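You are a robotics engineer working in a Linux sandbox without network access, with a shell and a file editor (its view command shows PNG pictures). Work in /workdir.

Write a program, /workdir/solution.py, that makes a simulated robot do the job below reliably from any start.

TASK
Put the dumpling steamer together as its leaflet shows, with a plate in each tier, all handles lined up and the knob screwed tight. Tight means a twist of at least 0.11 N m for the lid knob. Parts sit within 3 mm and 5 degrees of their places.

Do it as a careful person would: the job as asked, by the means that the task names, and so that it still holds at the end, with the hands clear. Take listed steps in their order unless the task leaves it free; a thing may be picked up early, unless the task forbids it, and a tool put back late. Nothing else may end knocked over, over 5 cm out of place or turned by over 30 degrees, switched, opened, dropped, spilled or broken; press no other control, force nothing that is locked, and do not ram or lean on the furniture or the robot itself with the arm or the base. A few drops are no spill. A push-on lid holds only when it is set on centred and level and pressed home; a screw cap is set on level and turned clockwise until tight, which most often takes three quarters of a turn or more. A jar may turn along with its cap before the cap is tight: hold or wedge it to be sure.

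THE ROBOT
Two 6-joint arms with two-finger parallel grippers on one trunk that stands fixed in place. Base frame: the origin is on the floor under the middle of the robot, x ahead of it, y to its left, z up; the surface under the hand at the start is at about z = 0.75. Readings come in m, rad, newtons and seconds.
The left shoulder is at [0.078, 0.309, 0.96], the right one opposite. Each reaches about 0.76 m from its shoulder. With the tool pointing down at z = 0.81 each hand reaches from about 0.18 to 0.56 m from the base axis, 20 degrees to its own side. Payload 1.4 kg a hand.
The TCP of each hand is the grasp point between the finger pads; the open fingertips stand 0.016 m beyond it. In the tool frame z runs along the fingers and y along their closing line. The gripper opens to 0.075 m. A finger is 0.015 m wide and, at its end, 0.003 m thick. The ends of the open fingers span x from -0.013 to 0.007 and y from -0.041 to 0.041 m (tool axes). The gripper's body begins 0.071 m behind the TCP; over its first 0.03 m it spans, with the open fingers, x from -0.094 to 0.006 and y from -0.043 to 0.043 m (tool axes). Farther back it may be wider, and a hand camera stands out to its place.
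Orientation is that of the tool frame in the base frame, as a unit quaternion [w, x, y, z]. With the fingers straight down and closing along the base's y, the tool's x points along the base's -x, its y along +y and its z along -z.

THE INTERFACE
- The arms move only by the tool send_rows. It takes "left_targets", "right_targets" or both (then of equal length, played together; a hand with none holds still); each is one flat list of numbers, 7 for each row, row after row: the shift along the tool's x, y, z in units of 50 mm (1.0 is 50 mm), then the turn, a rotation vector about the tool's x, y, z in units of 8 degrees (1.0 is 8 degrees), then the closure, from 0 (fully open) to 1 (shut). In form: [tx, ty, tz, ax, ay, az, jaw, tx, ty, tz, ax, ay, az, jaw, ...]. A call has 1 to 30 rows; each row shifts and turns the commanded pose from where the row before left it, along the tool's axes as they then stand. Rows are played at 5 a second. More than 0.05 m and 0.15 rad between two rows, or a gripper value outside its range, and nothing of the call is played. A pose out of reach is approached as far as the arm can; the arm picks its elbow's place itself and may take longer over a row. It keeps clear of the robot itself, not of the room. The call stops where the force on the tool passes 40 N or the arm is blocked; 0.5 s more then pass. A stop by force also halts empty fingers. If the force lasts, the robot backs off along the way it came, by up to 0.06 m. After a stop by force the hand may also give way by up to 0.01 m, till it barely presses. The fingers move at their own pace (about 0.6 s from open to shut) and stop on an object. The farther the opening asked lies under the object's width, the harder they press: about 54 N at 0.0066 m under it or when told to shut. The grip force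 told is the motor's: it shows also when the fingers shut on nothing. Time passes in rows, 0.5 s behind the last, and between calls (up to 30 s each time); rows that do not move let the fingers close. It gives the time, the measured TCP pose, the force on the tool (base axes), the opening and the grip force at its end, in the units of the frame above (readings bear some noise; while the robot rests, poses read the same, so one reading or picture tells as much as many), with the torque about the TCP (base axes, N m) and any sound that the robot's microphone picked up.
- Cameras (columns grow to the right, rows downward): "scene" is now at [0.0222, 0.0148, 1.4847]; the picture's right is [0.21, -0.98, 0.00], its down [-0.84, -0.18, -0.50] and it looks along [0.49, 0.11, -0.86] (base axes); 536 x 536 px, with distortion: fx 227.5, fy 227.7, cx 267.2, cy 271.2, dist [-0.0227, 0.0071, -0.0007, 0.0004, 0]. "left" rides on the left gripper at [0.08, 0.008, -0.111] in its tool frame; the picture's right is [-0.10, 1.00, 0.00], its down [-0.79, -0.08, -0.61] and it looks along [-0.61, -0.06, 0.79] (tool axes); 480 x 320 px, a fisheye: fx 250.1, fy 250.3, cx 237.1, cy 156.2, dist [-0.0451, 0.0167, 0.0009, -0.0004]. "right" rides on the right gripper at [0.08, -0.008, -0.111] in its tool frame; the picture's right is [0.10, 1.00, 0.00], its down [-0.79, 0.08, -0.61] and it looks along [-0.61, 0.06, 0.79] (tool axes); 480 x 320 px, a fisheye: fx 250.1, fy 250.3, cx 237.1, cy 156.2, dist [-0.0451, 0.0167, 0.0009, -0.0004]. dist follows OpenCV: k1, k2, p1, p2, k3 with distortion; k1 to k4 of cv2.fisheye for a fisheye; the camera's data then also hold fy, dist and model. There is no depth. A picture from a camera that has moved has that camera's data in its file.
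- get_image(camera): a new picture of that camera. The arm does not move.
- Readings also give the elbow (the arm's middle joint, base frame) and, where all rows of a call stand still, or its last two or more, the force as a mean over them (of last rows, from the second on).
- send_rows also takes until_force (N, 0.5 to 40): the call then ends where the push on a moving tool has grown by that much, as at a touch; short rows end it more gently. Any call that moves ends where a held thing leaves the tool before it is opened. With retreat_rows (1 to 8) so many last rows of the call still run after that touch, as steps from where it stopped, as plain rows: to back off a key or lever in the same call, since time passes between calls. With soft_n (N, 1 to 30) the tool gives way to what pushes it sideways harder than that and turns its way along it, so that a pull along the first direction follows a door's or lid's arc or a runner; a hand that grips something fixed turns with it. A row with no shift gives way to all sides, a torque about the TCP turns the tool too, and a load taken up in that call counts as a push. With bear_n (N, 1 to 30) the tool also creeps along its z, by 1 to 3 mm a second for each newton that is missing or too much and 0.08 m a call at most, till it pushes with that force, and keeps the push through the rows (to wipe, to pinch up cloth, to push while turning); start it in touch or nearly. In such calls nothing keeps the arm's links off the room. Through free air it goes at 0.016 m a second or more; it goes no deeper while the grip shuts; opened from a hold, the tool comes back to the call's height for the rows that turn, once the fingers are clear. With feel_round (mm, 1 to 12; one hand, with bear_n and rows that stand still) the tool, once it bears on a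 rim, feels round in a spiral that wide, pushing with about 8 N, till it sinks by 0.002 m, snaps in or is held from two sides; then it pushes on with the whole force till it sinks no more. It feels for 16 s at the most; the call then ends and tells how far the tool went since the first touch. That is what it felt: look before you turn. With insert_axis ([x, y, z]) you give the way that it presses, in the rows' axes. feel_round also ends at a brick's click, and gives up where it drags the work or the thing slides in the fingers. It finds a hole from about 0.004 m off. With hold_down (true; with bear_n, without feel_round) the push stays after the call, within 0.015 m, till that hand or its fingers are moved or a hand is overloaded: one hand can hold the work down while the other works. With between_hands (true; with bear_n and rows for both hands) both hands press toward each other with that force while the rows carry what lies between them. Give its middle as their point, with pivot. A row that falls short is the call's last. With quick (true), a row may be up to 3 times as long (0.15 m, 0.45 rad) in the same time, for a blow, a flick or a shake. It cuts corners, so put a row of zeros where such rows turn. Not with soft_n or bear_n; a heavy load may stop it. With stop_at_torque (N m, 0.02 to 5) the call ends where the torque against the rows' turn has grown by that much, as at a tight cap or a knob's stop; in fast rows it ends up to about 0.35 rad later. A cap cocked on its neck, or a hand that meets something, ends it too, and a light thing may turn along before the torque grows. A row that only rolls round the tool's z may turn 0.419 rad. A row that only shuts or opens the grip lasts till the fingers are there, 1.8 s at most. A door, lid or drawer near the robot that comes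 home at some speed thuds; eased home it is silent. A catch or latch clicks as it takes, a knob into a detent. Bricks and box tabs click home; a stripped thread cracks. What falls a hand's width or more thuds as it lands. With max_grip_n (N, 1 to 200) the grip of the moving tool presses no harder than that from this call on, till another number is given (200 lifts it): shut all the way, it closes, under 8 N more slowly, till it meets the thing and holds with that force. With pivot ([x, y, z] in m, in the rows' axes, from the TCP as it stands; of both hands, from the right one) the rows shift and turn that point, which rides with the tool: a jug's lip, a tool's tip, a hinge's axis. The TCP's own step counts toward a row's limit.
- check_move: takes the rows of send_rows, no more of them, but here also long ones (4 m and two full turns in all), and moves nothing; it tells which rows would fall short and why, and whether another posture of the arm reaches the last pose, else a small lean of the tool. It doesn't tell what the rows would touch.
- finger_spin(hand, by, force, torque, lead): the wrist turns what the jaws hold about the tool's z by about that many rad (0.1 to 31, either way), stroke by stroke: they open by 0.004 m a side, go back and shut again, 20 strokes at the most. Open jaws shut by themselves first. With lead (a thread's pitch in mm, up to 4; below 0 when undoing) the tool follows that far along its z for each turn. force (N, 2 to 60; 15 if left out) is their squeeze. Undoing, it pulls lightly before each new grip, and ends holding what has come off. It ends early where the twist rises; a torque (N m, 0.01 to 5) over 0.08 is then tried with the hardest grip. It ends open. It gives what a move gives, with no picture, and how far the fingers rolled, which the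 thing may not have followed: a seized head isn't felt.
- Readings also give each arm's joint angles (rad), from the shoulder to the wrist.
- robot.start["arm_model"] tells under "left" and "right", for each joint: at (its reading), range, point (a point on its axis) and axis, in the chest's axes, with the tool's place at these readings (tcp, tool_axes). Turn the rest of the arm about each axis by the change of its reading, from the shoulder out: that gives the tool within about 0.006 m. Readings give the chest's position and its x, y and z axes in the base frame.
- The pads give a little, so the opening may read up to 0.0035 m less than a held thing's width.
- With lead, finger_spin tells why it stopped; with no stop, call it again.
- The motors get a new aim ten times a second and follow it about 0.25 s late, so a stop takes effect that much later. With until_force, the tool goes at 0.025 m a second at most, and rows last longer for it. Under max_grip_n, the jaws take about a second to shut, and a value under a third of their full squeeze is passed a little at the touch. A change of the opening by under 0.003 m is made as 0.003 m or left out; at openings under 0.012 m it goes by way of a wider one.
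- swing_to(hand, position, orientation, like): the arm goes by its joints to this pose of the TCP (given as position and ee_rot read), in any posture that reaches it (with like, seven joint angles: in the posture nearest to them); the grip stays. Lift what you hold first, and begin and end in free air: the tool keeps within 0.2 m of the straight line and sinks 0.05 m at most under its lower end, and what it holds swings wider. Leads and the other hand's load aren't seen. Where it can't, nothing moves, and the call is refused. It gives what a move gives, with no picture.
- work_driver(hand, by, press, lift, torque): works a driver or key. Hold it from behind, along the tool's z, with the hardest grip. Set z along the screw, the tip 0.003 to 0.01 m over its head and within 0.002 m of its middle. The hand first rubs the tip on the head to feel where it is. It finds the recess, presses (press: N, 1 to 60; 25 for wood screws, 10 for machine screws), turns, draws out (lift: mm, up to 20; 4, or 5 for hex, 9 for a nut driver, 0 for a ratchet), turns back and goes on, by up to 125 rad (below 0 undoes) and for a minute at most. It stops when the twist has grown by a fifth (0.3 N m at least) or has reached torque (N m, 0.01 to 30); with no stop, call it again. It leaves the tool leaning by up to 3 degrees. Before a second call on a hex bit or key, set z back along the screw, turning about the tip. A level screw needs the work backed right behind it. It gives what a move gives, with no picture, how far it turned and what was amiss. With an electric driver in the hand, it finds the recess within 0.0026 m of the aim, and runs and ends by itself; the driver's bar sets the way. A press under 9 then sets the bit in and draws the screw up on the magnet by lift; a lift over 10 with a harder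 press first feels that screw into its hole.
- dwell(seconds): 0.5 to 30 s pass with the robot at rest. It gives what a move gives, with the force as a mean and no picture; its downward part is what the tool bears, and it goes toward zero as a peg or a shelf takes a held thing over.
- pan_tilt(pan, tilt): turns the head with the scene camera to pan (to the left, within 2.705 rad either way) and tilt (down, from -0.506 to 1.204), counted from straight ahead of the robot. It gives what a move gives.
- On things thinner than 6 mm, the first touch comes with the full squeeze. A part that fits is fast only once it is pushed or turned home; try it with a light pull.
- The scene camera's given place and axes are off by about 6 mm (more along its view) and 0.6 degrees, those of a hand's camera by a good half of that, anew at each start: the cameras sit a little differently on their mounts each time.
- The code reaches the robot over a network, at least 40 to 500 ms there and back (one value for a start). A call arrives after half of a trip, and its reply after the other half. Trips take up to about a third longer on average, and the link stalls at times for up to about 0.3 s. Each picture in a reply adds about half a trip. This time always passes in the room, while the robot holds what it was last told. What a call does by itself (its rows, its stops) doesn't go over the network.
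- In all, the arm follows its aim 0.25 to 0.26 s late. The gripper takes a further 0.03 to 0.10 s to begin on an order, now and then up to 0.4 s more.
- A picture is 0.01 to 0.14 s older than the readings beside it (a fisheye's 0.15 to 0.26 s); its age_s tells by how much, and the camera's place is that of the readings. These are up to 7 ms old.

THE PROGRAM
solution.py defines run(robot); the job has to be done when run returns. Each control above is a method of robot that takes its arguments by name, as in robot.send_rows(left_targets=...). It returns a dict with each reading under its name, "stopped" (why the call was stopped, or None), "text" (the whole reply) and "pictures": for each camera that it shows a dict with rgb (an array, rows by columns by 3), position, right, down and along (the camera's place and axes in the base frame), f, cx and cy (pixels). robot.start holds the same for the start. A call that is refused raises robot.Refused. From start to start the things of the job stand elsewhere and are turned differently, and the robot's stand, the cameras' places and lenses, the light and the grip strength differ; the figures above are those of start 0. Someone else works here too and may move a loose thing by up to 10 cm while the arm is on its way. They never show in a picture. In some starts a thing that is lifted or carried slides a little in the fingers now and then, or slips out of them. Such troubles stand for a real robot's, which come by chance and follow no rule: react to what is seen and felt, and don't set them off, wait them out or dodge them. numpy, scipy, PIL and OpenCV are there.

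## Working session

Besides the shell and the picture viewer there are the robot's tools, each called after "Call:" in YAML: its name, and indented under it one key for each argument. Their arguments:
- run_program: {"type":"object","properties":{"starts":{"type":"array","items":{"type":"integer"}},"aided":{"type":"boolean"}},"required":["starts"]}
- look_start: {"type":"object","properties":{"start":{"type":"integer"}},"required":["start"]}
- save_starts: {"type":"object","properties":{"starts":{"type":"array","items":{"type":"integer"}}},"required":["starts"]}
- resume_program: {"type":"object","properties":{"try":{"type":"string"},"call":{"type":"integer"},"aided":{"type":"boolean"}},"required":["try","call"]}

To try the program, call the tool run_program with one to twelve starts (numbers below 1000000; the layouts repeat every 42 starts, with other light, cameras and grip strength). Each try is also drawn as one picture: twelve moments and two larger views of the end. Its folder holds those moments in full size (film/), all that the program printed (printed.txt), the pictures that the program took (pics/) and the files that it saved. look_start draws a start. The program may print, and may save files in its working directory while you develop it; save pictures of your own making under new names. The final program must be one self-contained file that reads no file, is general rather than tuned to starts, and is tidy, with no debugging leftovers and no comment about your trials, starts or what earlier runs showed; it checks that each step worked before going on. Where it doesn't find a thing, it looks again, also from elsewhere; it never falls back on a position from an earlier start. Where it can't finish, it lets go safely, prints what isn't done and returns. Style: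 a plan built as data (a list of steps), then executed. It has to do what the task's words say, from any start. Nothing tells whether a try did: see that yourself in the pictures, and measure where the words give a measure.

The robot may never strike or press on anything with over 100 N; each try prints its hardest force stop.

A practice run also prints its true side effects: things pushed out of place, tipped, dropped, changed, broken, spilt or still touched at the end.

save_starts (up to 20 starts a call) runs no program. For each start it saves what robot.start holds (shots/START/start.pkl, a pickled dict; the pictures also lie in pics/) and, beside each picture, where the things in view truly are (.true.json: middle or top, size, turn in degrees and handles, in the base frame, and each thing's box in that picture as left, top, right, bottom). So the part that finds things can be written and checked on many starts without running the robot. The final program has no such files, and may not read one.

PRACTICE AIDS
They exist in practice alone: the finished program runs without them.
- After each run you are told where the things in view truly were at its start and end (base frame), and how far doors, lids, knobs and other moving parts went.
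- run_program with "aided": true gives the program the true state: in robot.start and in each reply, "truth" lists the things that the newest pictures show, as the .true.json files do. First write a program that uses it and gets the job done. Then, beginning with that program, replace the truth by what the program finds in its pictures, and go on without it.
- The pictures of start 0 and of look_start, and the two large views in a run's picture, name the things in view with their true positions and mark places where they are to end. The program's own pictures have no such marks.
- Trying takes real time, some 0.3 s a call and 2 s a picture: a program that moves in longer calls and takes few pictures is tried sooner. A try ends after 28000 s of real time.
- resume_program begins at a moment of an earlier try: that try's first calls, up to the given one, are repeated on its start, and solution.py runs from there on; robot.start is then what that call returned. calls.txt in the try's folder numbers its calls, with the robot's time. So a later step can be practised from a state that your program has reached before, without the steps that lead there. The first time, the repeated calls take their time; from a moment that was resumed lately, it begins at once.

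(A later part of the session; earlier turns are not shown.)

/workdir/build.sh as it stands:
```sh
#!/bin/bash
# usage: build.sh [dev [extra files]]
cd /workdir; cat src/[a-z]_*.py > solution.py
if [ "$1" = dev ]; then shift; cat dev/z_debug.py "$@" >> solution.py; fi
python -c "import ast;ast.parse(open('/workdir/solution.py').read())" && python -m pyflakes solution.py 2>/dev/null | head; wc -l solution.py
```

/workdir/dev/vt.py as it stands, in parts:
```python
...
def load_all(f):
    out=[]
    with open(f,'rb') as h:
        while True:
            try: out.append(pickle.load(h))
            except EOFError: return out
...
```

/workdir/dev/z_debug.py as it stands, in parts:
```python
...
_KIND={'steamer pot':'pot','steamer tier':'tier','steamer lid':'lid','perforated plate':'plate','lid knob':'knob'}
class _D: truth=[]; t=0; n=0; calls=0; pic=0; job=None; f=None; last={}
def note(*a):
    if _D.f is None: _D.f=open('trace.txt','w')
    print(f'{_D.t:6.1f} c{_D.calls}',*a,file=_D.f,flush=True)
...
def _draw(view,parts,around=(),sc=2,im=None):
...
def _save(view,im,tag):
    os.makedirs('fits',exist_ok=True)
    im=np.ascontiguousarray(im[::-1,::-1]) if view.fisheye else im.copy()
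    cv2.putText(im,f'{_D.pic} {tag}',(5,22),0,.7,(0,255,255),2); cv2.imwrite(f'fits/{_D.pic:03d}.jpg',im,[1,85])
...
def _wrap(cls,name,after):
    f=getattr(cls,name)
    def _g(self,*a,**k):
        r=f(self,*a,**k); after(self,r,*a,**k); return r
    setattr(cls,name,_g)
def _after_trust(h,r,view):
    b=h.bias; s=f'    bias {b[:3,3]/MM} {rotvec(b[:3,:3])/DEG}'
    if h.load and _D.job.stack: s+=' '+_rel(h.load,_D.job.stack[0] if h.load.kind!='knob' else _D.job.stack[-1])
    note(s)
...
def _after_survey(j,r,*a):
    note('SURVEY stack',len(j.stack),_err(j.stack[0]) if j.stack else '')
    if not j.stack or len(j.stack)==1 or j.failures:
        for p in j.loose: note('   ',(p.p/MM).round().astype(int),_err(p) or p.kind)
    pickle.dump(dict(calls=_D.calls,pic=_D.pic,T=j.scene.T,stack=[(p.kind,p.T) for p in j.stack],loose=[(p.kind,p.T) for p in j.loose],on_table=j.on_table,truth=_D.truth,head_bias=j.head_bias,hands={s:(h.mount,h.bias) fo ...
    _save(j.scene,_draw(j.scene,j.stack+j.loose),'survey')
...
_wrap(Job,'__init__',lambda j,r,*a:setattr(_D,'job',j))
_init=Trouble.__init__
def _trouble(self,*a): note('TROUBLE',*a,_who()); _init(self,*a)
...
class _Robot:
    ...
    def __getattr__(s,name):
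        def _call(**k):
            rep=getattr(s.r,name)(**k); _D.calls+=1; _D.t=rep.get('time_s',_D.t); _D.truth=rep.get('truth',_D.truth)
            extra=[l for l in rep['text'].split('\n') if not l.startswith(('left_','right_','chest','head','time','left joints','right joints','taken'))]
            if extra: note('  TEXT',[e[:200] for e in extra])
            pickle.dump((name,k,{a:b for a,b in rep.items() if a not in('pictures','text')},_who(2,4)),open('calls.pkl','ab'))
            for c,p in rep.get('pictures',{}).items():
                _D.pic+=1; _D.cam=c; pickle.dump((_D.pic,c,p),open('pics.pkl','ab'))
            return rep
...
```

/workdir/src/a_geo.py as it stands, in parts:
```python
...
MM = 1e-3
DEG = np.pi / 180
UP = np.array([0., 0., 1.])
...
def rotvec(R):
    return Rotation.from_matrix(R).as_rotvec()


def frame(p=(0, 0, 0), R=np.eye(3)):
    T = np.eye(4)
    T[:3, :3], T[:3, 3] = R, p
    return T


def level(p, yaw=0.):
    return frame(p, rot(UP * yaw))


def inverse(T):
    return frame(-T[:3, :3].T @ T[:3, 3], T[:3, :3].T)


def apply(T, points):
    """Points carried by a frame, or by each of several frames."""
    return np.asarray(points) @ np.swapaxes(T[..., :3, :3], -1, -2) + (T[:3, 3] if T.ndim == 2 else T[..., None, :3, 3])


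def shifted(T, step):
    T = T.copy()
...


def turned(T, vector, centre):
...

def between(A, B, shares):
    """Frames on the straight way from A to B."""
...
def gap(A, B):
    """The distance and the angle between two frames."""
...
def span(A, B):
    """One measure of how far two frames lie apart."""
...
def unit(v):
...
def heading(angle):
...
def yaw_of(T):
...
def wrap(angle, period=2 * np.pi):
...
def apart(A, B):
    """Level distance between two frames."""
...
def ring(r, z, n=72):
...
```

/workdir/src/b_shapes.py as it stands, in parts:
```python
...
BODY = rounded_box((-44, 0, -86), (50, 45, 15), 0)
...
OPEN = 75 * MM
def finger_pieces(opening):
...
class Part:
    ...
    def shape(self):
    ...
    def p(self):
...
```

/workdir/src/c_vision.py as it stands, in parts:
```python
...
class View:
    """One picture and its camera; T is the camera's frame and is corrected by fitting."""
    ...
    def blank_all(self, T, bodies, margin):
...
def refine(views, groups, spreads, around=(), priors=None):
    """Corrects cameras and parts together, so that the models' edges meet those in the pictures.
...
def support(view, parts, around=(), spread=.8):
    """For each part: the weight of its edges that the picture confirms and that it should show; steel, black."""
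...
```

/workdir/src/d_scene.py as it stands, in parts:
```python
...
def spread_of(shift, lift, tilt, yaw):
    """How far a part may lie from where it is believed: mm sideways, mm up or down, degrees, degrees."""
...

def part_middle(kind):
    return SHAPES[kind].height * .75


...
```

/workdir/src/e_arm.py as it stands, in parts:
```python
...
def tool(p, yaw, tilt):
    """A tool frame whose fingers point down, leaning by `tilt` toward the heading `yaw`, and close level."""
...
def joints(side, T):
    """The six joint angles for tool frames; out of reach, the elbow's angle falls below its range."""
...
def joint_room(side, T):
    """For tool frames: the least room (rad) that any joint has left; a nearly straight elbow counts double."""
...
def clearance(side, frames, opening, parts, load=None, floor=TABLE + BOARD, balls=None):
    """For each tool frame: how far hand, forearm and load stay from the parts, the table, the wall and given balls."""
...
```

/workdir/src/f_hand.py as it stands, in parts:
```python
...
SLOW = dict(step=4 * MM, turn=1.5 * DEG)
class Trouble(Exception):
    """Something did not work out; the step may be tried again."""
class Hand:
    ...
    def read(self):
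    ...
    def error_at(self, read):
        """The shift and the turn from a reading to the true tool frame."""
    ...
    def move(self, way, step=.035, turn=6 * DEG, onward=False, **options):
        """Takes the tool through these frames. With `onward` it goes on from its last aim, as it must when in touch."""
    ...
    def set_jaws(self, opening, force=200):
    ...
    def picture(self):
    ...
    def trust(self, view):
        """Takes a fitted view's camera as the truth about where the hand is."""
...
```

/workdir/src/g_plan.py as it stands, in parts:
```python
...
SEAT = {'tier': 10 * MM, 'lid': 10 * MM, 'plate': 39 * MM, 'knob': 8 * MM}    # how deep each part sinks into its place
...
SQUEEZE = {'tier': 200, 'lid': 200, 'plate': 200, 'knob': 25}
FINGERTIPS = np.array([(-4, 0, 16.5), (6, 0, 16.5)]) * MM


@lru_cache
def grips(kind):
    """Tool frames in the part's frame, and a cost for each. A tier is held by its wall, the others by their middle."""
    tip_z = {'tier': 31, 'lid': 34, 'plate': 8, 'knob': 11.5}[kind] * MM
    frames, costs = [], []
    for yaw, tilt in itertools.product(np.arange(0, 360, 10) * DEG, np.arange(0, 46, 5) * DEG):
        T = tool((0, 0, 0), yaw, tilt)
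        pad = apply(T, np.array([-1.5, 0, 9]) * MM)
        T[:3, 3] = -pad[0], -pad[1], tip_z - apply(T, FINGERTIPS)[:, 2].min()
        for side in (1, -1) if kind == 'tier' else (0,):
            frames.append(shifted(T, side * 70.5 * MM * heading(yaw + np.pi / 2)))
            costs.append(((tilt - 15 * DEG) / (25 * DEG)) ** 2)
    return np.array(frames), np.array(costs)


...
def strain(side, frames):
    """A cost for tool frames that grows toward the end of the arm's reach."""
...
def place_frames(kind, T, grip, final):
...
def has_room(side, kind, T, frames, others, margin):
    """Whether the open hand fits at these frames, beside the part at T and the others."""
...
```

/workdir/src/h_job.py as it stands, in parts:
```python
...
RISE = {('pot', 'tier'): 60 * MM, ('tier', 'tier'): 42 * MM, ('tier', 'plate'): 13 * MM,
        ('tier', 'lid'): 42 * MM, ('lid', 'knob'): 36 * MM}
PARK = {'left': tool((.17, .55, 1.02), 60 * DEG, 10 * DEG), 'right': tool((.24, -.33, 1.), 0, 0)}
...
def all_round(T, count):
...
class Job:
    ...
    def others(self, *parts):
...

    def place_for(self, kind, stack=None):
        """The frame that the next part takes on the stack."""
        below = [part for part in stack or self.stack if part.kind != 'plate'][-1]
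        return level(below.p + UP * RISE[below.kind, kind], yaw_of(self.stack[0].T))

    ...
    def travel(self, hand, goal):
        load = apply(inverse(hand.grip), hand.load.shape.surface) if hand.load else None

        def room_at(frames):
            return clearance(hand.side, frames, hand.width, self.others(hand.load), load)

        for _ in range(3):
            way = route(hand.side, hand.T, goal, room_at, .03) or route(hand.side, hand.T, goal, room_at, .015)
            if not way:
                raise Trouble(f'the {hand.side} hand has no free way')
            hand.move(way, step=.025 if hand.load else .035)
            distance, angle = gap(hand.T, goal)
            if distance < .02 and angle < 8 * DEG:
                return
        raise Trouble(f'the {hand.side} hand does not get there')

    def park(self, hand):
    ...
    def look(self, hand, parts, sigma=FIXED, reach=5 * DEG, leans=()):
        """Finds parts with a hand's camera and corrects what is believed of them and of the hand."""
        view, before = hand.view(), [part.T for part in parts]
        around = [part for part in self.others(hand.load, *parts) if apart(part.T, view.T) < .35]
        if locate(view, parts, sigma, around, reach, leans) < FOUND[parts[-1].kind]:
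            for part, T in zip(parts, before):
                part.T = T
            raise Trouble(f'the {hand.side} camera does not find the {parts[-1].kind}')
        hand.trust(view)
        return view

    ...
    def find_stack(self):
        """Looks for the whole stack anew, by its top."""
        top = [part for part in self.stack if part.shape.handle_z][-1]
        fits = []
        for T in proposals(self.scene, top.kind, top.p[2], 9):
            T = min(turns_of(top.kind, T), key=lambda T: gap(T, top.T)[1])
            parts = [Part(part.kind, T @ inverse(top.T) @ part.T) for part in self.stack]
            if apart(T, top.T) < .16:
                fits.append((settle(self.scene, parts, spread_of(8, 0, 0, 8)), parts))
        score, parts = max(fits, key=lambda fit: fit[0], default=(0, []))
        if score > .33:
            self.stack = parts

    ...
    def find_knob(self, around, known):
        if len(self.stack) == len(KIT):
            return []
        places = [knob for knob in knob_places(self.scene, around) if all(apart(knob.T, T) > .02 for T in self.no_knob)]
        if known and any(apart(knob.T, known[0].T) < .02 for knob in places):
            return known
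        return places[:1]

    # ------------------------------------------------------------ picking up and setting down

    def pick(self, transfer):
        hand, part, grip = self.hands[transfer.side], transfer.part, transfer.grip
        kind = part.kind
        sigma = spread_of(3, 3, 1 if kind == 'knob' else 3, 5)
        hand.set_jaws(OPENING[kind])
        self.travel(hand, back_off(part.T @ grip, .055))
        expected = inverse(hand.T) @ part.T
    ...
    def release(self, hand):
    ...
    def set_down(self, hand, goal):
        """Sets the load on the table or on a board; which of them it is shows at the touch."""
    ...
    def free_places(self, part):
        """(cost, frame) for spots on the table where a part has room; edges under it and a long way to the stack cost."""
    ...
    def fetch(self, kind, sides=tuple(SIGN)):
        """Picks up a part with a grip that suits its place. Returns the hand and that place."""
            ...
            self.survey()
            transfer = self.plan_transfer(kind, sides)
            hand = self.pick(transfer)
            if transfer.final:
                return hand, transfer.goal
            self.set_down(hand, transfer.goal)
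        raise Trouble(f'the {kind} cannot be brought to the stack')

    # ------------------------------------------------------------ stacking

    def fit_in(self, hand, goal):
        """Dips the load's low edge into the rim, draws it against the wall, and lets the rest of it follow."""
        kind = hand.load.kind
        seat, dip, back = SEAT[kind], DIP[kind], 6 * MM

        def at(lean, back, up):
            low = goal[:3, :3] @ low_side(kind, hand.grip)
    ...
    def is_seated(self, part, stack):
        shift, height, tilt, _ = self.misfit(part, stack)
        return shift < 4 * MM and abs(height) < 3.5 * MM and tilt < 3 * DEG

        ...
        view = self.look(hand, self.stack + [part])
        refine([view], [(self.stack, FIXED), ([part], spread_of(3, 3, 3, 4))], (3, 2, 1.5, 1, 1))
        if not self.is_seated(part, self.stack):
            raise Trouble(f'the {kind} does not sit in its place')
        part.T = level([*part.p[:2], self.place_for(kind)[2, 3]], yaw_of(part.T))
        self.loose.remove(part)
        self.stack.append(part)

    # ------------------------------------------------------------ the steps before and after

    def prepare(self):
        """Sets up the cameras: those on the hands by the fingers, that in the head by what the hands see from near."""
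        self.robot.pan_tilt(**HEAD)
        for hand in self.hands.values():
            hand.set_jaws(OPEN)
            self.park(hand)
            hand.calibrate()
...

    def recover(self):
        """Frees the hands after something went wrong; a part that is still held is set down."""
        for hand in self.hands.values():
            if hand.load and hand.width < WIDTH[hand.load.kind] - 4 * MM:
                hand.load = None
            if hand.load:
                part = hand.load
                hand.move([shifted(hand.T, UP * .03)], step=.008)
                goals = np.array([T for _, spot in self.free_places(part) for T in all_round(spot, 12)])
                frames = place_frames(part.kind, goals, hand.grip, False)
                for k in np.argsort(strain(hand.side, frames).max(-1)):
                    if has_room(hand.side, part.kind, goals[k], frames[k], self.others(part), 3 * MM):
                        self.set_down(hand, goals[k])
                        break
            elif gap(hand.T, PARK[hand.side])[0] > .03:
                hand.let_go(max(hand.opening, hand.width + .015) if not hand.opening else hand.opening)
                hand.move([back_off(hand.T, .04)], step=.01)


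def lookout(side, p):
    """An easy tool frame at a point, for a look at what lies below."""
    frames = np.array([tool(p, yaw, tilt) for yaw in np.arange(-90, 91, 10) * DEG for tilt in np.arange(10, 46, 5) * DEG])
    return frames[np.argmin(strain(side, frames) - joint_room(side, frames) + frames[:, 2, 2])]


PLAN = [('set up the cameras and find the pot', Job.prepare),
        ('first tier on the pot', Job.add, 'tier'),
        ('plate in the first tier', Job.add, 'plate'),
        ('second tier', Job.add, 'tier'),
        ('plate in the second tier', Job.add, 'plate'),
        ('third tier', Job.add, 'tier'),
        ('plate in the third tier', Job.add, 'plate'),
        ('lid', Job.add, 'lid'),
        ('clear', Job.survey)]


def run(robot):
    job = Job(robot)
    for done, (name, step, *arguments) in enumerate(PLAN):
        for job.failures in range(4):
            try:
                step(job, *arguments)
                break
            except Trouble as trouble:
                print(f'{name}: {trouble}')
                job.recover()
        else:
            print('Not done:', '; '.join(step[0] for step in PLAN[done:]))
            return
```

```bash
cd /workdir; python - <<'EOF'
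s=open('src/h_job.py').read()
a=s.index('    # ------------------------------------------------------------ picking up and setting down')
b=s.index('    # ------------------------------------------------------------ stacking')
c=s.index('    # ------------------------------------------------------------ the steps before and after')
open('src/h_job.py','w').write(s[:a])
open('src/i_carry.py','w').write(s[a:b])
open('src/j_stack.py','w').write(s[b:c])
open('src/m_run.py','w').write(s[c:])

s=open('src/h_job.py').read()
s=s.replace('''    def place_for(self''','''    def other_hand(self, hand):
        return self.hands['left' if hand.side == 'right' else 'right']

    @property
    def handled(self):
        """The parts of the stack that have handles, from the pot up."""
        return [part for part in self.stack if part.shape.handle_z]

    def place_for(self''')
s=s.replace('''            return clearance(hand.side, frames, hand.width, self.others(hand.load), load)
''','''            return clearance(hand.side, frames, hand.width, self.others(hand.load), load, balls=balls)
''')
s=s.replace('''if hand.load else None

        def room_at''','''if hand.load else None
        other = self.other_hand(hand)
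        balls = other.balls if span(other.T, PARK[other.side]) > .08 else None

        def room_at''')
s=s.replace('''        view, before = hand.view(), [part.T for part in parts]
''','''        view, before, other = hand.view(), [part.T for part in parts], self.other_hand(hand)
        if apart(other.T, parts[0].T) < .12:
            view.blank_all(other.T, (*finger_pieces(other.width), BODY), 4)
''')
s=s.replace("top = [part for part in self.stack if part.shape.handle_z][-1]","top = self.handled[-1]")
open('src/h_job.py','w').write(s)

s=open('src/g_plan.py').read()
s=s.replace('''@lru_cache
def grips(kind):
    """Tool frames in the part's frame, and a cost for each. A tier is held by its wall, the others by their middle."""
    tip_z = {'tier': 31, 'lid': 34, 'plate': 8, 'knob': 11.5}[kind] * MM
    frames, costs = [], []
    for yaw, tilt in itertools.product(np.arange(0, 360, 10) * DEG, np.arange(0, 46, 5) * DEG):
        T = tool((0, 0, 0), yaw, tilt)
        pad = apply(T, np.array([-1.5, 0, 9]) * MM)
        T[:3, 3] = -pad[0], -pad[1], tip_z - apply(T, FINGERTIPS)[:, 2].min()
        for side in (1, -1) if kind == 'tier' else (0,):
            frames.append(shifted(T, side * 70.5 * MM * heading(yaw + np.pi / 2)))
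            costs.append(((tilt - 15 * DEG) / (25 * DEG)) ** 2)
    return np.array(frames), np.array(costs)
''','''def middle_grip(kind, yaw, tilt):
    """A tool frame in the part's frame, with the pads at its axis."""
    T = tool((0, 0, 0), yaw, tilt)
    pad = apply(T, np.array([-1.5, 0, 9]) * MM)
    return frame((-pad[0], -pad[1], TIP_HEIGHT[kind] - apply(T, FINGERTIPS)[:, 2].min()), T[:3, :3])


@lru_cache
def grips(kind):
    """Tool frames in the part's frame, and a cost for each. A tier is held by its wall, the others by their middle."""
    frames, costs = [], []
    for yaw, tilt in itertools.product(np.arange(0, 360, 10) * DEG, np.arange(0, 46, 5) * DEG):
        for side in (1, -1) if kind == 'tier' else (0,):
            frames.append(shifted(middle_grip(kind, yaw, tilt), side * 70.5 * MM * heading(yaw + np.pi / 2)))
            costs.append(((tilt - 15 * DEG) / (25 * DEG)) ** 2)
    return np.array(frames), np.array(costs)


def right_side(part):
    """The heading from a part's axis to the handle that lies on the robot's right."""
    return wrap(yaw_of(part.T) + np.pi / 2, np.pi) - np.pi / 2


def handle_grip(part, back=0.):
    """The tool frame that takes a part's right handle by its ends, or that lies `back` behind that."""
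    out = right_side(part)
    T = tool((0, 0, 0), out + np.pi, 70 * DEG)
    tips = part.p + heading(out) * 80 * MM + UP * (part.shape.handle_z - 7 * MM)
    return shifted(T, tips - apply(T, FINGERTIPS[1] + UP * back))
''')
s=s.replace('''FINGERTIPS =''','''TIP_HEIGHT = {'tier': 31 * MM, 'lid': 34 * MM, 'plate': 8 * MM, 'knob': 11.5 * MM}
FINGERTIPS =''')
open('src/g_plan.py','w').write(s)

s=open('src/j_stack.py').read()
s=s.replace("return shift < 4 * MM and abs(height) < 3.5 * MM and tilt < 3 * DEG","return shift < 4.5 * MM and -6 * MM < height < 3.5 * MM and tilt < 3 * DEG")
open('src/j_stack.py','w').write(s)
EOF
cat > src/k_handles.py <<'EOF'
    # ------------------------------------------------------------ lining up the handles

    def read_stack(self, hand, reach=5 * DEG):
        """Looks at the stack from its side and finds how each of its parts is shifted and turned."""
        view = self.look(hand, self.stack, reach=reach)
        for part in self.handled:
            part.T = best_turn(view, part, [other for other in self.handled if other is not part])
        groups = [([part], spread_of(1.5, .3, .2, 5) if k else spread_of(0, 0, 0, 3)) for k, part in enumerate(self.handled)]
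        refine([view], groups, (2, 1.5, 1, 1, 1))
        hand.trust(view)
        for part in self.handled:
            part.T = level(part.p, yaw_of(part.T))
        return view

    def inspect(self):
        hand, top = self.hands['right'], self.handled[-1]
        self.park(self.hands['left'])
        hand.set_jaws(OPEN)
        out = right_side(self.stack[0])
        self.travel(hand, tool(top.p + heading(out) * .17 + UP * .06, out + np.pi, 45 * DEG))
        self.read_stack(hand, 9 * DEG)

    def twist_of(self, part, other):
        return wrap(yaw_of(part.T) - yaw_of(other.T), np.pi)

    def hold(self, part):
        """Takes a part's handle in the right hand. With the top tier's handle it also takes the lid's."""
        hand = self.hands['right']
        self.travel(hand, handle_grip(part, .05))
        self.read_stack(hand)
        hand.reach(handle_grip(part, .028), 2 * MM)
        hand.move([handle_grip(part, .012), handle_grip(part)], **SLOW, until_force=20)
        for _ in range(3):
            self.read_stack(hand, 0)
            if gap(hand.T, handle_grip(part))[0] < 1.5 * MM:
                break
            hand.reach(handle_grip(part), 1 * MM)
        hand.set_jaws(0, 20)
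        if abs(hand.width - 35 * MM) > 4 * MM:
            raise Trouble(f'the right hand has missed the handle of the {part.kind}')
        return hand

    def unhold(self):
        hand = self.hands['right']
        hand.set_jaws(OPEN)
        hand.move([hand.T @ frame(UP * -.05)], step=.01)

    def line_up(self):
        for _ in range(6):
            self.inspect()
            pot, *_, below, top = self.stack[:1] + self.handled
            pairs = [(top, below, 5 * DEG)] * (top.kind == 'lid') + [(part, pot, 2 * DEG) for part in self.handled[1:]]
            wrong = [(part, other) for part, other, limit in pairs if abs(self.twist_of(part, other)) > limit]
            if not wrong:
                return
            part, other = wrong[0]
            twist = self.twist_of(part, other)
            hand = self.hold(part)
            goal = turned(hand.T, UP * -twist, part.p)
            hand.move([goal], step=2 * MM, turn=1.5 * DEG, until_force=30)
            hand.reach(goal, 1 * MM, 1)
            for riding in self.handled[self.handled.index(part):]:
                riding.T = turned(riding.T, UP * -twist, riding.p)
            self.unhold()
        raise Trouble('the handles do not line up')

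EOF
cat > src/l_knob.py <<'EOF'
    # ------------------------------------------------------------ the knob

    def mount_knob(self):
        """Sets the knob on the lid's stud, so that it sinks to the start of the thread."""
        hand, goal = self.fetch('knob', ('left',))
        knob, lid, seat = hand.load, self.stack[-1], SEAT['knob']

        def at(up, aside=(0, 0, 0)):
            return level(lid.p + UP * (RISE['lid', 'knob'] + up) + aside, yaw_of(goal)) @ hand.grip

        self.travel(hand, at(seat + .03))
        self.look(hand, self.stack, reach=9 * DEG)
        for aside in [np.zeros(3), *ring(1.5 * MM, 0, 4)]:
            for _ in range(5):
                hand.reach(at(seat + 4 * MM, aside), .6 * MM)
                self.look(hand, [lid])
                if apart(hand.T, at(0, aside)) < .7 * MM and gap(hand.T, at(seat + 4 * MM, aside))[0] < 2.5 * MM:
                    break
            hand.move([at(-3 * MM, aside)], step=1.5 * MM, until_force=25)
            self.look(hand, [lid])
            if knob.p[2] - lid.p[2] < RISE['lid', 'knob'] + seat / 2:
                break
            hand.move([at(seat + 4 * MM, aside)], **SLOW, onward=True)
        else:
            raise Trouble('the knob does not go onto the stud')
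        hand.move([at(0)], **SLOW, onward=True)
        self.release(hand)
        knob.T = self.place_for('knob')
        self.loose.remove(knob)
        self.stack.append(knob)

    def plan_stroke(self):
        """Grips on the knob, one after another, along the longest clockwise turn that the left arm has room for."""
        knob, balls, options = self.stack[-1], self.hands['right'].balls, []
        for tilt in np.array([10, 15, 20, 25, 30]) * DEG:
            grips = np.array([middle_grip('knob', yaw, tilt) for yaw in np.arange(90, -151, -10) * DEG])
            frames = shifted(grips, knob.p)
            cost = strain('left', frames) + np.where(clearance('left', frames, OPEN, [], balls=balls) < .025, np.inf, 0)
            for count in range(5, 14):
                for k in range(len(grips) - count + 1):
                    reach = np.ptp(joints('left', frames[k:k + count])[:, :5], axis=0).sum()
                    options.append((cost[k:k + count].max() + reach / 2 - count / 3, grips[k:k + count]))
        cost, grips = min(options, key=lambda option: option[0])
        if not np.isfinite(cost):
            raise Trouble('the left arm has no room to turn the knob')
        return grips

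EOF
python - <<'EOF'
s=open('/workdir/src/d_scene.py').read()
s=s.replace('''def part_middle(kind):''','''def best_turn(view, part, around):
    """The part's frame, turned about its axis till its handles meet those in the picture."""
    def score(angle):
        found, due = support(view, [Part(part.kind, part.T @ level((0, 0, 0), angle))], around, 1.5)[0, 1]
        return found / (due + 10) - abs(angle) / 4

    return part.T @ level((0, 0, 0), max(np.arange(-30, 31, 1.5) * DEG, key=score))


def part_middle(kind):''')
open('/workdir/src/d_scene.py','w').write(s)
s=open('/workdir/src/m_run.py').read()
a=s.index('    def recover(self):'); b=s.index('def lookout')
s=s[:a]+'''    def put_away(self, hand):
        """Sets a hand's load down on the nearest free spot that it can reach."""
        part = hand.load
        hand.move([shifted(hand.T, UP * .03)], step=.008)
        goals = np.array([T for _, spot in self.free_places(part) for T in all_round(spot, 12)])
        frames = place_frames(part.kind, goals, hand.grip, False)
        for k in np.argsort(strain(hand.side, frames).max(-1)):
            if has_room(hand.side, part.kind, goals[k], frames[k], self.others(part), 3 * MM):
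                return self.set_down(hand, goals[k])
        raise Trouble(f'there is no room to set the {part.kind} down')

    def recover(self):
        """Frees the hands after something went wrong; a part that is still held is set down."""
        for hand in self.hands.values():
            if hand.load:
                self.put_away(hand)
            elif span(hand.T, PARK[hand.side]) > .08:
                hand.set_jaws(hand.opening or min(hand.width + .02, OPEN))
                hand.move([hand.T @ frame(UP * -.04)], step=.01)


'''+s[b:]
a=s.index('PLAN = [')
s=s[:a]+'''PLAN = [('set up the cameras and find the pot', Job.prepare),
        ('first tier on the pot', Job.add, 'tier'),
        ('line up its handles', Job.line_up),
        ('plate in the first tier', Job.add, 'plate'),
        ('second tier', Job.add, 'tier'),
        ('line up its handles', Job.line_up),
        ('plate in the second tier', Job.add, 'plate'),
        ('third tier', Job.add, 'tier'),
        ('line up its handles', Job.line_up),
        ('plate in the third tier', Job.add, 'plate'),
        ('lid', Job.add, 'lid'),
        ('line up its handles', Job.line_up),
        ('knob on the stud', Job.mount_knob),
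        ('clear', Job.survey)]


def attempt(job, name, step, *arguments):
    """Carries out one step of the plan, trying again after trouble. Returns whether it is done."""
    for job.failures in range(5):
        try:
            if job.failures:
                job.recover()
            step(job, *arguments)
            return True
        except (Trouble, job.robot.Refused) as trouble:
            print(f'{name}: {trouble}')
    return False


def run(robot):
    job = Job(robot)
    for done, step in enumerate(PLAN):
        if not attempt(job, *step):
            print('Not done:', '; '.join(name for name, *_ in PLAN[done:]))
            return
'''
open('/workdir/src/m_run.py','w').write(s)

s=open('/workdir/dev/z_debug.py').read()
s=s.replace("b=h.bias; s=f'    bias {b[:3,3]/MM} {rotvec(b[:3,:3])/DEG}'","b=h.error_at(h.read); s=f'    bias {b[0]/MM} {b[1]/DEG}'")
s=s.replace("hands={s:(h.mount,h.bias) for s,h in j.hands.items()}","hands={s:(h.mount,h.errors) for s,h in j.hands.items()}")
s=s.replace('''_init=Trouble.__init__''','''def _stack_truth(j):
    ts=[t for t in _D.truth if t['name'] in _KIND]; pot=[t for t in ts if 'pot' in t['name']] 
    if not pot: return ''
    pot=pot[0]; c=np.array(pot['centre'])
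    on=sorted([t for t in ts if np.linalg.norm((t['centre']-c)[:2])<.02 and t is not pot and 'plate' not in t['name']],key=lambda t:t['foot_top_z'][0])
    return ' '.join(f"{_KIND[t['name']][0]}({(t['centre'][0]-c[0])*1e3:.0f},{(t['centre'][1]-c[1])*1e3:.0f};{wrap(t['yaw']-pot['yaw'],180):.0f})" for t in on)+f" pot {pot['centre'][:2]} {pot['yaw']}"
def _after_read(j,view,*a):
    pot=j.stack[0]
    note('    STACK est',' '.join(f"{p.kind[0]}({(p.p-pot.p)[0]/MM:.1f},{(p.p-pot.p)[1]/MM:.1f};{j.twist_of(p,pot)/DEG:.1f})" for p in j.handled[1:]),'TRUE',_stack_truth(j))
    _save(view,_draw(view,j.handled),'read_stack')
_wrap(Job,'read_stack',_after_read)
_attempt=attempt
def attempt(job,name,*a):
    note('STEP',name); r=_attempt(job,name,*a); note('DONE' if r else 'FAILED',name)
    _snap(job); return r
def _snap(job):
    import copy
    st=dict(calls=_D.calls,job={k:v for k,v in job.__dict__.items() if k not in('robot','hands','scene','stack','loose')},stack=[(p.kind,p.T) for p in job.stack],loose=[(p.kind,p.T) for p in job.loose],
        scene=(_D.scene_pic,job.scene.T),hands={s:{k:v for k,v in h.__dict__.items() if k not in('robot','load')} for s,h in job.hands.items()})
    pickle.dump(st,open(f'snap{_D.calls}.pkl','wb'))
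def _restore(robot,path):
    st=pickle.load(open(path,'rb')); job=Job(robot); job.__dict__.update(st['job'])
    job.stack=[Part(*x) for x in st['stack']]; job.loose=[Part(*x) for x in st['loose']]
    _D.scene_pic=st['scene'][0]; job.scene=View(st['scene'][0]); job.scene.T=st['scene'][1]
    for s,h in job.hands.items(): h.__dict__.update(st['hands'][s])
    _D.calls=st['calls']; return job
_init=Trouble.__init__''')
s=s.replace("_D.pic+=1; _D.cam=c;","_D.pic+=1; _D.cam=c; _D.scene_pic=p if c=='scene' else getattr(_D,'scene_pic',None);")
s=s.replace("_D.truth=rep.get('truth',_D.truth)","_D.truth=rep.get('truth',_D.truth)")
open('/workdir/dev/z_debug.py','w').write(s)
EOF
cat > /tmp/q.py <<'EOF'
exec(open('/workdir/dev/vt.py').read())
C=load_all('/workdir/runs/016_start20/calls.pkl')
for n,k,rep,who in C[195:206]: print(n,who,[(t['name'][-4:],t['centre']) for t in rep.get('truth',[])][:4], len(rep.get('truth',[])))
EOF
python /tmp/q.py | cut -c1-250; ./build.sh dev
```

```text
get_image picture<view<look<pick [(' pot', [0.362, 0.111, 0.785]), ('tier', [0.364, 0.112, 0.878]), ('late', [0.366, 0.11, 0.836]), ('tier', [0.366, 0.113, 0.92])] 12
send_rows play<move<pick<fetch [(' pot', [0.362, 0.111, 0.785]), ('tier', [0.364, 0.112, 0.878]), ('late', [0.366, 0.11, 0.836]), ('tier', [0.366, 0.113, 0.92])] 12
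get_image picture<view<look<pick [(' pot', [0.362, 0.111, 0.785]), ('tier', [0.364, 0.112, 0.878]), ('late', [0.366, 0.11, 0.836]), ('tier', [0.366, 0.113, 0.92])] 12
send_rows play<set_jaws<take<pick [(' pot', [0.362, 0.111, 0.785]), ('tier', [0.364, 0.112, 0.878]), ('late', [0.366, 0.11, 0.836]), ('tier', [0.366, 0.113, 0.92])] 12
send_rows play<move<pick<fetch [(' pot', [0.362, 0.111, 0.785]), ('tier', [0.364, 0.112, 0.878]), ('late', [0.366, 0.11, 0.836]), ('tier', [0.366, 0.113, 0.92])] 12
get_image picture<view<pick<fetch [(' pot', [0.362, 0.111, 0.785]), ('tier', [0.364, 0.112, 0.878]), ('late', [0.366, 0.11, 0.836]), ('tier', [0.366, 0.113, 0.92])] 12
send_rows play<move<travel<fit_in [(' pot', [0.362, 0.111, 0.785]), ('tier', [0.364, 0.112, 0.878]), ('late', [0.366, 0.11, 0.836]), ('tier', [0.366, 0.113, 0.92])] 12
get_image picture<view<look<fit_in [(' pot', [0.362, 0.111, 0.785]), ('tier', [0.364, 0.112, 0.878]), ('late', [0.366, 0.11, 0.836]), ('tier', [0.366, 0.113, 0.92])] 12
send_rows play<move<reach<fit_in [(' pot', [0.362, 0.111, 0.785]), ('tier', [0.364, 0.112, 0.878]), ('late', [0.366, 0.11, 0.836]), ('tier', [0.366, 0.113, 0.92])] 12
send_rows play<move<reach<fit_in [(' pot', [0.362, 0.111, 0.785]), ('tier', [0.364, 0.112, 0.878]), ('late', [0.366, 0.11, 0.836]), ('tier', [0.366, 0.113, 0.92])] 12
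send_rows play<move<reach<fit_in [(' pot', [0.362, 0.111, 0.785]), ('tier', [0.364, 0.112, 0.878]), ('late', [0.366, 0.11, 0.836]), ('tier', [0.366, 0.113, 0.92])] 12
1684 solution.py
```

Call:
run_program:
  starts: [20,13,0]
  aided: true

```text
start 20: the program ran to its end; ended at 499 s after 263 calls; force stops 0; side effects: none; picture: runs/017_start20/film.png
truly, at the start (base frame, m): steamer pot middle [0.362, 0.111, 0.785], turned -96.0 degrees; steamer tier middle [0.265, 0.34, 0.784], turned -62.0 degrees; perforated plate middle [0.28, -0.111, 0.77], turned -1.0 degrees; steamer tier middle [0.514, 0.308, 0.783], turned -173.0 degrees; perforated plate middle [0.438, -0.333, 0.77], turned -157.0 degrees; steamer tier middle [0.254, 0.6, 0.784], turned -65.0 degrees; perforated plate middle [0.247, -0.312, 0.77], turned -22.0 degrees; steamer lid middle [0.505, 0.546, 0.78], turned -69.0 degrees; lid knob middle [0.209, 0.071, 0.762], turned 169.0 degrees; tier board middle [0.35, 0.435, 0.754], turned -90.0 degrees; plate board middle [0.374, -0.18, 0.754], turned -92.0 degrees
truly, at the end (base frame, m): steamer pot middle [0.362, 0.111, 0.785], turned -96.0 degrees; steamer tier middle [0.365, 0.112, 0.878], turned -95.0 degrees; steamer tier middle [0.367, 0.112, 0.92], turned 85.0 degrees; steamer tier middle [0.363, 0.112, 0.836], turned -95.0 degrees; steamer lid middle [0.367, 0.111, 0.958], turned -97.0 degrees; lid knob middle [0.209, 0.071, 0.762], turned 169.0 degrees; tier board middle [0.35, 0.435, 0.754], turned -90.0 degrees; plate board middle [0.374, -0.18, 0.754], turned -92.0 degrees
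knob on the stud: the left hand does not get there
knob on the stud: the left hand does not get there
knob on the stud: the left hand does not get there
knob on the stud: the left hand does not get there
knob on the stud: the left hand does not get there
Not done: knob on the stud; clear
time 498.8 calls 263 pics 77 cpu 60

start 13: the program ran to its end; ended at 526 s after 295 calls; force stops 0; side effects: none; picture: runs/017_start13/film.png
truly, at the start (base frame, m): steamer pot middle [0.366, 0.102, 0.785], turned -92.0 degrees; steamer tier middle [0.265, 0.34, 0.784], turned -62.0 degrees; perforated plate middle [0.274, -0.137, 0.77], turned -85.0 degrees; steamer tier middle [0.435, 0.34, 0.784], turned -62.0 degrees; perforated plate middle [0.451, -0.115, 0.77], turned -85.0 degrees; steamer tier middle [0.265, 0.53, 0.784], turned -62.0 degrees; perforated plate middle [0.453, -0.317, 0.77], turned 53.0 degrees; steamer lid middle [0.435, 0.53, 0.78], turned -62.0 degrees; lid knob middle [0.534, 0.08, 0.762], turned 44.0 degrees; tier board middle [0.35, 0.435, 0.754], turned -90.0 degrees; plate board middle [0.376, -0.203, 0.754], turned -85.0 degrees
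truly, at the end (base frame, m): steamer pot middle [0.366, 0.102, 0.785], turned -92.0 degrees; steamer tier middle [0.367, 0.104, 0.878], turned -92.0 degrees; steamer tier middle [0.367, 0.103, 0.836], turned -92.0 degrees; steamer tier middle [0.367, 0.103, 0.92], turned -91.0 degrees; steamer lid middle [0.369, 0.103, 0.958], turned -91.0 degrees; lid knob middle [0.534, 0.08, 0.762], turned 44.0 degrees; tier board middle [0.35, 0.435, 0.754], turned -90.0 degrees; plate board middle [0.376, -0.203, 0.754], turned -85.0 degrees
lid: the left hand stopped in row 5 (left hand): the held thing left the tool; the commanded pose is now the measured one
knob on the stud: the left camera does not find the knob
knob on the stud: the left camera does not find the knob
knob on the stud: the left camera does not find the knob
knob on the stud: the left camera does not find the knob
knob on the stud: the left camera does not find the knob
Not done: knob on the stud; clear
time 525.7 calls 295 pics 91 cpu 59

start 0: the program ran to its end; ended at 576 s after 351 calls; force stops 0; side effects: none; picture: runs/017_start0/film.png
truly, at the start (base frame, m): steamer pot middle [0.407, 0.154, 0.785], turned -91.0 degrees; steamer tier middle [0.346, 0.393, 0.784], turned -59.0 degrees; perforated plate middle [0.316, -0.077, 0.77], turned 172.0 degrees; steamer tier middle [0.516, 0.403, 0.784], turned -59.0 degrees; perforated plate middle [0.575, -0.093, 0.768], turned 76.0 degrees; steamer tier middle [0.334, 0.582, 0.784], turned -59.0 degrees; perforated plate middle [0.296, -0.248, 0.77], turned -2.0 degrees; steamer lid middle [0.504, 0.593, 0.78], turned -59.0 degrees; lid knob middle [0.486, -0.266, 0.77], turned 155.0 degrees; plate board middle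 [0.389, -0.143, 0.754], turned -94.0 degrees; tier board middle [0.425, 0.493, 0.754], turned -87.0 degrees
truly, at the end (base frame, m): steamer pot middle [0.407, 0.154, 0.785], turned -91.0 degrees; steamer tier middle [0.408, 0.155, 0.878], turned -92.0 degrees; steamer tier middle [0.408, 0.157, 0.92], turned -91.0 degrees; steamer tier middle [0.408, 0.155, 0.836], turned -92.0 degrees; steamer lid middle [0.409, 0.158, 0.958], turned -91.0 degrees; lid knob middle [0.261, 0.08, 0.762], turned 160.0 degrees; tier board middle [0.425, 0.493, 0.754], turned -87.0 degrees; plate board middle [0.389, -0.143, 0.754], turned -94.0 degrees
second tier: the left hand stopped in row 5 (left hand): the held thing left the tool; the commanded pose is now the measured one
plate in the second tier: the left hand stopped in row 5 (left hand): the held thing left the tool; the commanded pose is now the measured one
knob on the stud: the left hand does not get there
knob on the stud: the left hand does not get there
knob on the stud: the left hand does not get there
knob on the stud: the left hand does not get there
knob on the stud: the left hand does not get there
Not done: knob on the stud; clear
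time 575.5 calls 351 pics 98 cpu 66
```

```bash
cd /workdir; grep -h "STACK" runs/017_start*/trace.txt | cut -c1-200; for r in 20 13 0; do echo == $r; grep -A200 "STEP knob" runs/017_start$r/trace.txt | grep -E "PLAN|TEXT|TROUBLE|pic|travel" | head -22 | cut -c1-330; done
```

```text
  79.4 c47     STACK est t(1.1,-0.7;0.1) TRUE t(1,-1;0) pot [0.407, 0.154] -91.0
 204.7 c124     STACK est t(1.5,-0.5;-0.2) t(2.9,1.1;-0.8) TRUE t(1,1;-1) t(3,2;-2) pot [0.407, 0.154] -91.0
 371.1 c227     STACK est t(1.5,-0.2;-0.1) t(2.3,1.1;-0.7) t(1.5,3.3;0.2) TRUE t(1,1;-1) t(1,1;-1) t(1,1;-1) pot [0.407, 0.154] -91.0
 486.3 c293     STACK est t(1.3,-0.4;-0.2) t(1.9,1.4;-0.6) t(1.3,2.9;0.2) l(3.3,5.6;0.4) TRUE t(1,1;-1) t(1,1;-1) t(1,3;0) l(2,4;0) pot [0.407, 0.154] -91.0
  89.7 c52     STACK est t(0.7,0.7;0.3) TRUE t(1,1;1) pot [0.366, 0.102] -92.0
 197.7 c109     STACK est t(0.8,0.1;-0.1) t(1.8,2.9;-0.4) TRUE t(1,1;0) t(2,3;0) pot [0.366, 0.102] -92.0
 320.1 c180     STACK est t(0.9,-0.2;0.1) t(1.7,2.4;-0.5) t(1.9,1.9;0.7) TRUE t(1,1;0) t(1,2;0) t(1,0;1) pot [0.366, 0.102] -92.0
 462.1 c262     STACK est t(1.1,-0.5;0.1) t(1.5,1.7;-0.2) t(1.9,1.6;1.0) l(2.7,1.5;1.4) TRUE t(1,1;0) t(1,2;0) t(1,1;1) l(3,1;1) pot [0.366, 0.102] -92.0
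  77.2 c42     STACK est t(1.2,-0.2;0.0) TRUE t(1,0;0) pot [0.362, 0.111] -96.0
 184.9 c97     STACK est t(1.2,-0.2;0.6) t(1.2,0.3;0.6) TRUE t(1,1;1) t(1,1;1) pot [0.362, 0.111] -96.0
 297.3 c155     STACK est t(0.8,-0.4;0.6) t(2.4,0.5;0.7) t(2.0,1.1;0.7) TRUE t(1,1;1) t(3,2;1) t(3,1;0) pot [0.362, 0.111] -96.0
 407.4 c209     STACK est t(0.7,0.1;0.7) t(2.6,0.8;0.8) t(3.6,0.8;1.4) l(4.0,1.8;2.9) TRUE t(1,1;1) t(3,1;1) t(5,1;1) l(6,0;1) pot [0.362, 0.111] -96.0
 412.7 c211     STACK est t(0.4,-0.2;0.7) t(2.1,1.5;1.0) t(3.9,1.4;1.3) l(4.5,0.8;2.5) TRUE t(1,1;1) t(3,1;1) t(5,1;1) l(6,0;1) pot [0.362, 0.111] -96.0
 419.6 c214     STACK est t(0.3,-0.5;0.7) t(1.9,2.3;1.3) t(3.8,1.7;1.4) l(5.0,-0.0;2.2) TRUE t(1,1;1) t(3,1;1) t(5,1;1) l(6,0;1) pot [0.362, 0.111] -96.0
 425.2 c218     STACK est t(0.2,-0.6;0.7) t(1.8,2.6;1.3) t(3.8,1.8;1.4) l(5.1,-0.3;2.1) TRUE t(1,1;1) t(3,1;1) t(5,1;1) l(6,0;1) pot [0.362, 0.111] -96.0
 438.6 c225     STACK est t(1.0,0.3;0.5) t(2.5,2.9;0.9) t(4.4,2.1;0.9) l(5.3,0.5;-1.5) TRUE t(1,1;1) t(3,1;1) t(5,1;1) l(5,0;-1) pot [0.362, 0.111] -96.0
== 20
 446.7 c226 right travel<park n1 to [ 241 -329 1000] off [ 1.2  0.8 -0.3] 0.4 F [-1.6  0.5 -0.7] 
 446.7 c227 PLAN knob left final True cost 0.2 from [205.0  70.0 754.0] to [363.0 109.0 973.0] tilt 25 yaw -40 -> -47
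 451.0 c229   TEXT ["left hand out of reach, approached as far as the arm can: row 7 (row 7: the arm would meet the robot's body; short by 0.011 m and 0.035 rad)"]
 451.0 c229 left travel<pick n1 to [170 363 950] off [-13.6 291.7 112.2] 62.1 F [-0.2  1.4  1.8] 
 452.1 c230   TEXT ["left hand out of reach, approached as far as the arm can: row 1 (row 1: the arm would meet the robot's body; short by 0.029 m and 0.087 rad)"]
 452.1 c230 left travel<pick n1 to [170 363 950] off [-13.6 291.6 112.2] 62.1 F [-0.5  1.7  1.9] 
 453.1 c231   TEXT ["left hand out of reach, approached as far as the arm can: row 1 (row 1: the arm would meet the robot's body; short by 0.03 m and 0.087 rad)"]
 453.1 c231 left travel<pick n1 to [170 363 950] off [-13.6 291.6 112.2] 62.1 F [-0.2  0.4  0.7] 
 453.1 c231 TROUBLE the left hand does not get there travel<pick<fetch
 458.3 c234 left travel<park n1 to [ 168  551 1021] off [-2.2  0.7  0.5] 0.5 F [-1.0 -2.9 -2.8] 
 458.3 c235 PLAN knob left final True cost 0.2 from [205.0  70.0 754.0] to [363.0 109.0 973.0] tilt 25 yaw -40 -> -47
 462.5 c237   TEXT ["left hand out of reach, approached as far as the arm can: row 7 (row 7: the arm would meet the robot's body; short by 0.01 m and 0.035 rad)"]
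 462.5 c237 left travel<pick n1 to [170 364 949] off [-13.8 292.9 111.7] 61.9 F [ 4.0 -0.5  3.7] 
 463.5 c238   TEXT ["left hand out of reach, approached as far as the arm can: row 1 (row 1: the arm would meet the robot's body; short by 0.03 m and 0.087 rad)"]
 463.5 c238 left travel<pick n1 to [170 364 949] off [-13.8 292.8 111.7] 61.9 F [0.6 0.5 1.6] 
 464.6 c239   TEXT ["left hand out of reach, approached as far as the arm can: row 1 (row 1: the arm would meet the robot's body; short by 0.029 m and 0.087 rad)"]
 464.6 c239 left travel<pick n1 to [170 364 949] off [-13.8 292.7 111.7] 61.9 F [ 1.3 -0.4  1.2] 
 464.6 c239 TROUBLE the left hand does not get there travel<pick<fetch
 469.8 c242 left travel<park n1 to [ 170  549 1021] off [ 0.4 -0.7  0.6] 0.1 F [-1.0 -1.8 -2.1] 
 469.8 c243 PLAN knob left final True cost 0.2 from [205.0  70.0 754.0] to [363.0 109.0 973.0] tilt 25 yaw -40 -> -47
 474.0 c245   TEXT ["left hand out of reach, approached as far as the arm can: row 7 (row 7: the arm would meet the robot's body; short by 0.007 m and 0.017 rad)"]
 474.0 c245 left travel<pick n1 to [171 361 951] off [-13.2 289.0 113.3] 61.6 F [2.8 1.1 3.6] 
== 13
 470.0 c263 right travel<park n1 to [ 241 -327  999] off [ 0.6  3.5 -1.3] 0.4 F [-1.6  0.8 -1.9] 
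 470.0 c264 PLAN knob left final True cost 0.2 from [165.0 480.0 754.0] to [369.0 102.0 972.0] tilt 25 yaw -20 -> -22
 475.7 c266 left travel<pick n1 to [150 482 836] off [ 0.4 -3.9 -1.7] 0.3 F [0.7 4.4 2.2] 
 475.7 c267   pic83 look<pick<fetch q -0.24 (0+50) moved 29.1 2.0 knob err [-369.9  403.5    0.7] yaw 0.0 tilt 0.0/0 [0.1s]
 475.7 c267 TROUBLE the left camera does not find the knob look<pick<fetch
 482.6 c270 left travel<park n1 to [ 168  550 1020] off [-1.9 -0.4 -0.3] 0.5 F [-1.9 -1.5 -2.4] 
 482.6 c271 PLAN knob left final True cost 0.2 from [165.0 480.0 754.0] to [369.0 102.0 972.0] tilt 25 yaw -20 -> -22
 488.2 c273 left travel<pick n1 to [149 484 838] off [-0.5 -2.1 -0.1] 0.3 F [0.8 3.4 0.7] 
 488.2 c274   pic85 look<pick<fetch q -0.24 (0+50) moved 27.6 2.0 knob err [-369.9  403.2    0.9] yaw 0.0 tilt 0.0/0 [0.1s]
 488.2 c274 TROUBLE the left camera does not find the knob look<pick<fetch
 495.1 c277 left travel<park n1 to [ 168  551 1018] off [-2.0  1.4 -2.2] 0.4 F [-0.4 -2.9  0.3] 
 495.1 c278 PLAN knob left final True cost 0.2 from [165.0 480.0 754.0] to [369.0 102.0 972.0] tilt 25 yaw -20 -> -22
 500.8 c280 left travel<pick n1 to [149 486 839] off [0.0 0.1 1.2] 0.3 F [ 0.6 -0.3  1.6] 
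 500.8 c281   pic87 look<pick<fetch q -0.25 (0+50) moved 28.8 2.2 knob err [-370.0  403.4    0.8] yaw 0.0 tilt 0.0/0 [0.1s]
 500.8 c281 TROUBLE the left camera does not find the knob look<pick<fetch
 507.7 c284 left travel<park n1 to [ 170  550 1020] off [ 0.4 -0.3 -0.2] 0.5 F [0.9 5.6 3.9] 
 507.7 c285 PLAN knob left final True cost 0.2 from [165.0 480.0 754.0] to [369.0 102.0 972.0] tilt 25 yaw -20 -> -22
 513.3 c287 left travel<pick n1 to [150 487 836] off [ 0.7  1.3 -2.1] 0.3 F [0.8 1.1 0.7] 
 513.3 c288   pic89 look<pick<fetch q -0.25 (0+50) moved 27.8 2.0 knob err [-370.0  403.3    0.9] yaw 0.0 tilt 0.0/0 [0.1s]
 513.3 c288 TROUBLE the left camera does not find the knob look<pick<fetch
 520.2 c291 left travel<park n1 to [ 172  551 1021] off [1.7 0.6 0.6] 0.2 F [2.1 2.3 2.0] 
 520.2 c292 PLAN knob left final True cost 0.2 from [165.0 480.0 754.0] to [369.0 102.0 972.0] tilt 25 yaw -20 -> -22
== 0
 494.0 c294 right travel<park n1 to [ 236 -331 1001] off [-4.1 -0.7  0.8] 0.7 F [-1.3  1.1 -0.4] 
 494.0 c295 PLAN knob right final False cost 0.0 from [ 490.0 -270.0  754.0] to [260.0  80.0 754.0] tilt 15 yaw -0 -> -0
 500.4 c297 right travel<pick n1 to [ 482 -271  839] off [ 2.9 -0.6  0.8] 0.5 F [-3.6 -0.4 -1.3] 
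 500.4 c298   pic89 look<pick<fetch q 0.74 (0+48) moved 3.5 0.7 knob err [ 3.7 -3.5 -4.6] yaw 0.0 tilt 0.2/0 [0.1s]
 502.3 c299 right reach<pick n1 to [ 484 -269  807] off [ 1.5  0.4 -0.8] 0.3 F [ 0.8 -1.0  1.4] 
 502.3 c300   pic90 look<pick<fetch q 0.75 (0+51) moved 1.4 0.9 knob err [ 3.5 -3.4 -4.3] yaw 0.0 tilt 0.4/0 [0.1s]
 503.8 c301 right reach<pick n1 to [ 482 -269  807] off [-0.5 -0.0 -0.6] 0.4 F [ 3.0 -0.1 -0.8] 
 506.4 c302 right pick<fetch n2 to [ 485 -269  786] off [-0.6  0.3  2.9] 0.4 F [-0.3  0.0  0.8] 
 506.4 c303   pic91 look<pick<fetch q 0.75 (0+55) moved 1.1 1.5 knob err [ 3.4 -3.4 -4.0] yaw 0.0 tilt 0.6/0 [0.1s]
 510.7 c305 right pick<fetch n1 to [ 486 -270  818] off [ 1.5 -0.3 -0.0] 0.0 F [ 5.7  1.1 -3.7] 
 510.7 c306   pic92 find_load<view<pick q 0.76 (0+36) moved 0.3 1.4 knob [0.0s]
 515.8 c307 right travel<set_down n3 to [257  80 814] off [0.7 0.5 1.3] 0.3 F [-1.3 -2.5 -0.3] 
 515.8 c308   pic93 find_load<view<set_down q 0.76 (0+36) moved 0.1 0.8 knob [0.0s]
 528.7 c314 right travel<park n1 to [ 238 -329  999] off [-1.6  0.6 -1.1] 0.5 F [-1.7 -0.4 -1.6] 
 528.7 c315 PLAN knob left final True cost 0.2 from [259.0  81.0 754.0] to [412.0 159.0 972.0] tilt 25 yaw -20 -> -21
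 532.6 c317   TEXT ["left hand out of reach, approached as far as the arm can: row 7 (row 7: the arm would meet the robot's body; short by 0.022 m and 0.07 rad)"]
 532.6 c317 left travel<pick n1 to [207 354 945] off [-41.1 262.9 107.9] 46.7 F [0.4 1.5 1.1] 
 533.6 c318   TEXT ["left hand out of reach, approached as far as the arm can: row 1 (row 1: the arm would meet the robot's body; short by 0.032 m and 0.087 rad)"]
 533.6 c318 left travel<pick n1 to [207 354 945] off [-41.1 262.7 107.9] 46.9 F [1.5 2.2 1.6] 
 534.5 c319   TEXT ["left hand out of reach, approached as far as the arm can: row 1 (row 1: the arm would meet the robot's body; short by 0.033 m and 0.087 rad)"]
 534.5 c319 left travel<pick n1 to [207 354 945] off [-41.1 262.6 107.9] 46.9 F [-0.1  1.4  1.6] 
 534.5 c319 TROUBLE the left hand does not get there travel<pick<fetch
```

```bash
cd /workdir; cat > dev/x2.py <<'EOF'
def _run(robot):
    job=Job(robot); rnd=np.random.default_rng(1); out=[]; h=job.hands['left']
    h.move([tool((.36,.3,1.),0,15*DEG)]); h2=job.hands['right']; h2.move([PARK['right']])
    for k in range(260):
        while True:
            a=rnd.uniform(-95,100)*DEG; z=rnd.uniform(.78,1.08); yaw=a+rnd.uniform(-90,90)*DEG*rnd.uniform(0,1); tilt=rnd.uniform(0,45)*DEG
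            A=tool(np.r_[.06,.3,z]+heading(a)*.33,yaw,tilt)
            B=shifted(A,-heading(a+rnd.uniform(-.4,.4))*.27) if k%4 else shifted(A,unit(np.array([rnd.uniform(-.3,-.1),rnd.uniform(-.2,0),0]))*.27)
            if joint_room('left',A)>.1 and (k%4 or a<-.4): break
        F=[h.read,A,*between(A,B,np.arange(1,28)/27)]
        rows=[[*D[:3,3]/.05,*rotvec(D[:3,:3])/(8*DEG),0] for D in (inverse(a)@b for a,b in zip(F,F[1:]))]
        try: r=robot.r.check_move(left_targets=np.ravel(rows).tolist()); out.append((np.array(F[1:]),r['text']))
        except Exception as e: print(e)
    pickle.dump(out,open('check.pkl','wb'))
    for o in out[:6]: print(o[1][:400])
EOF
./build.sh dev dev/x2.py
```

```text
1699 solution.py
```

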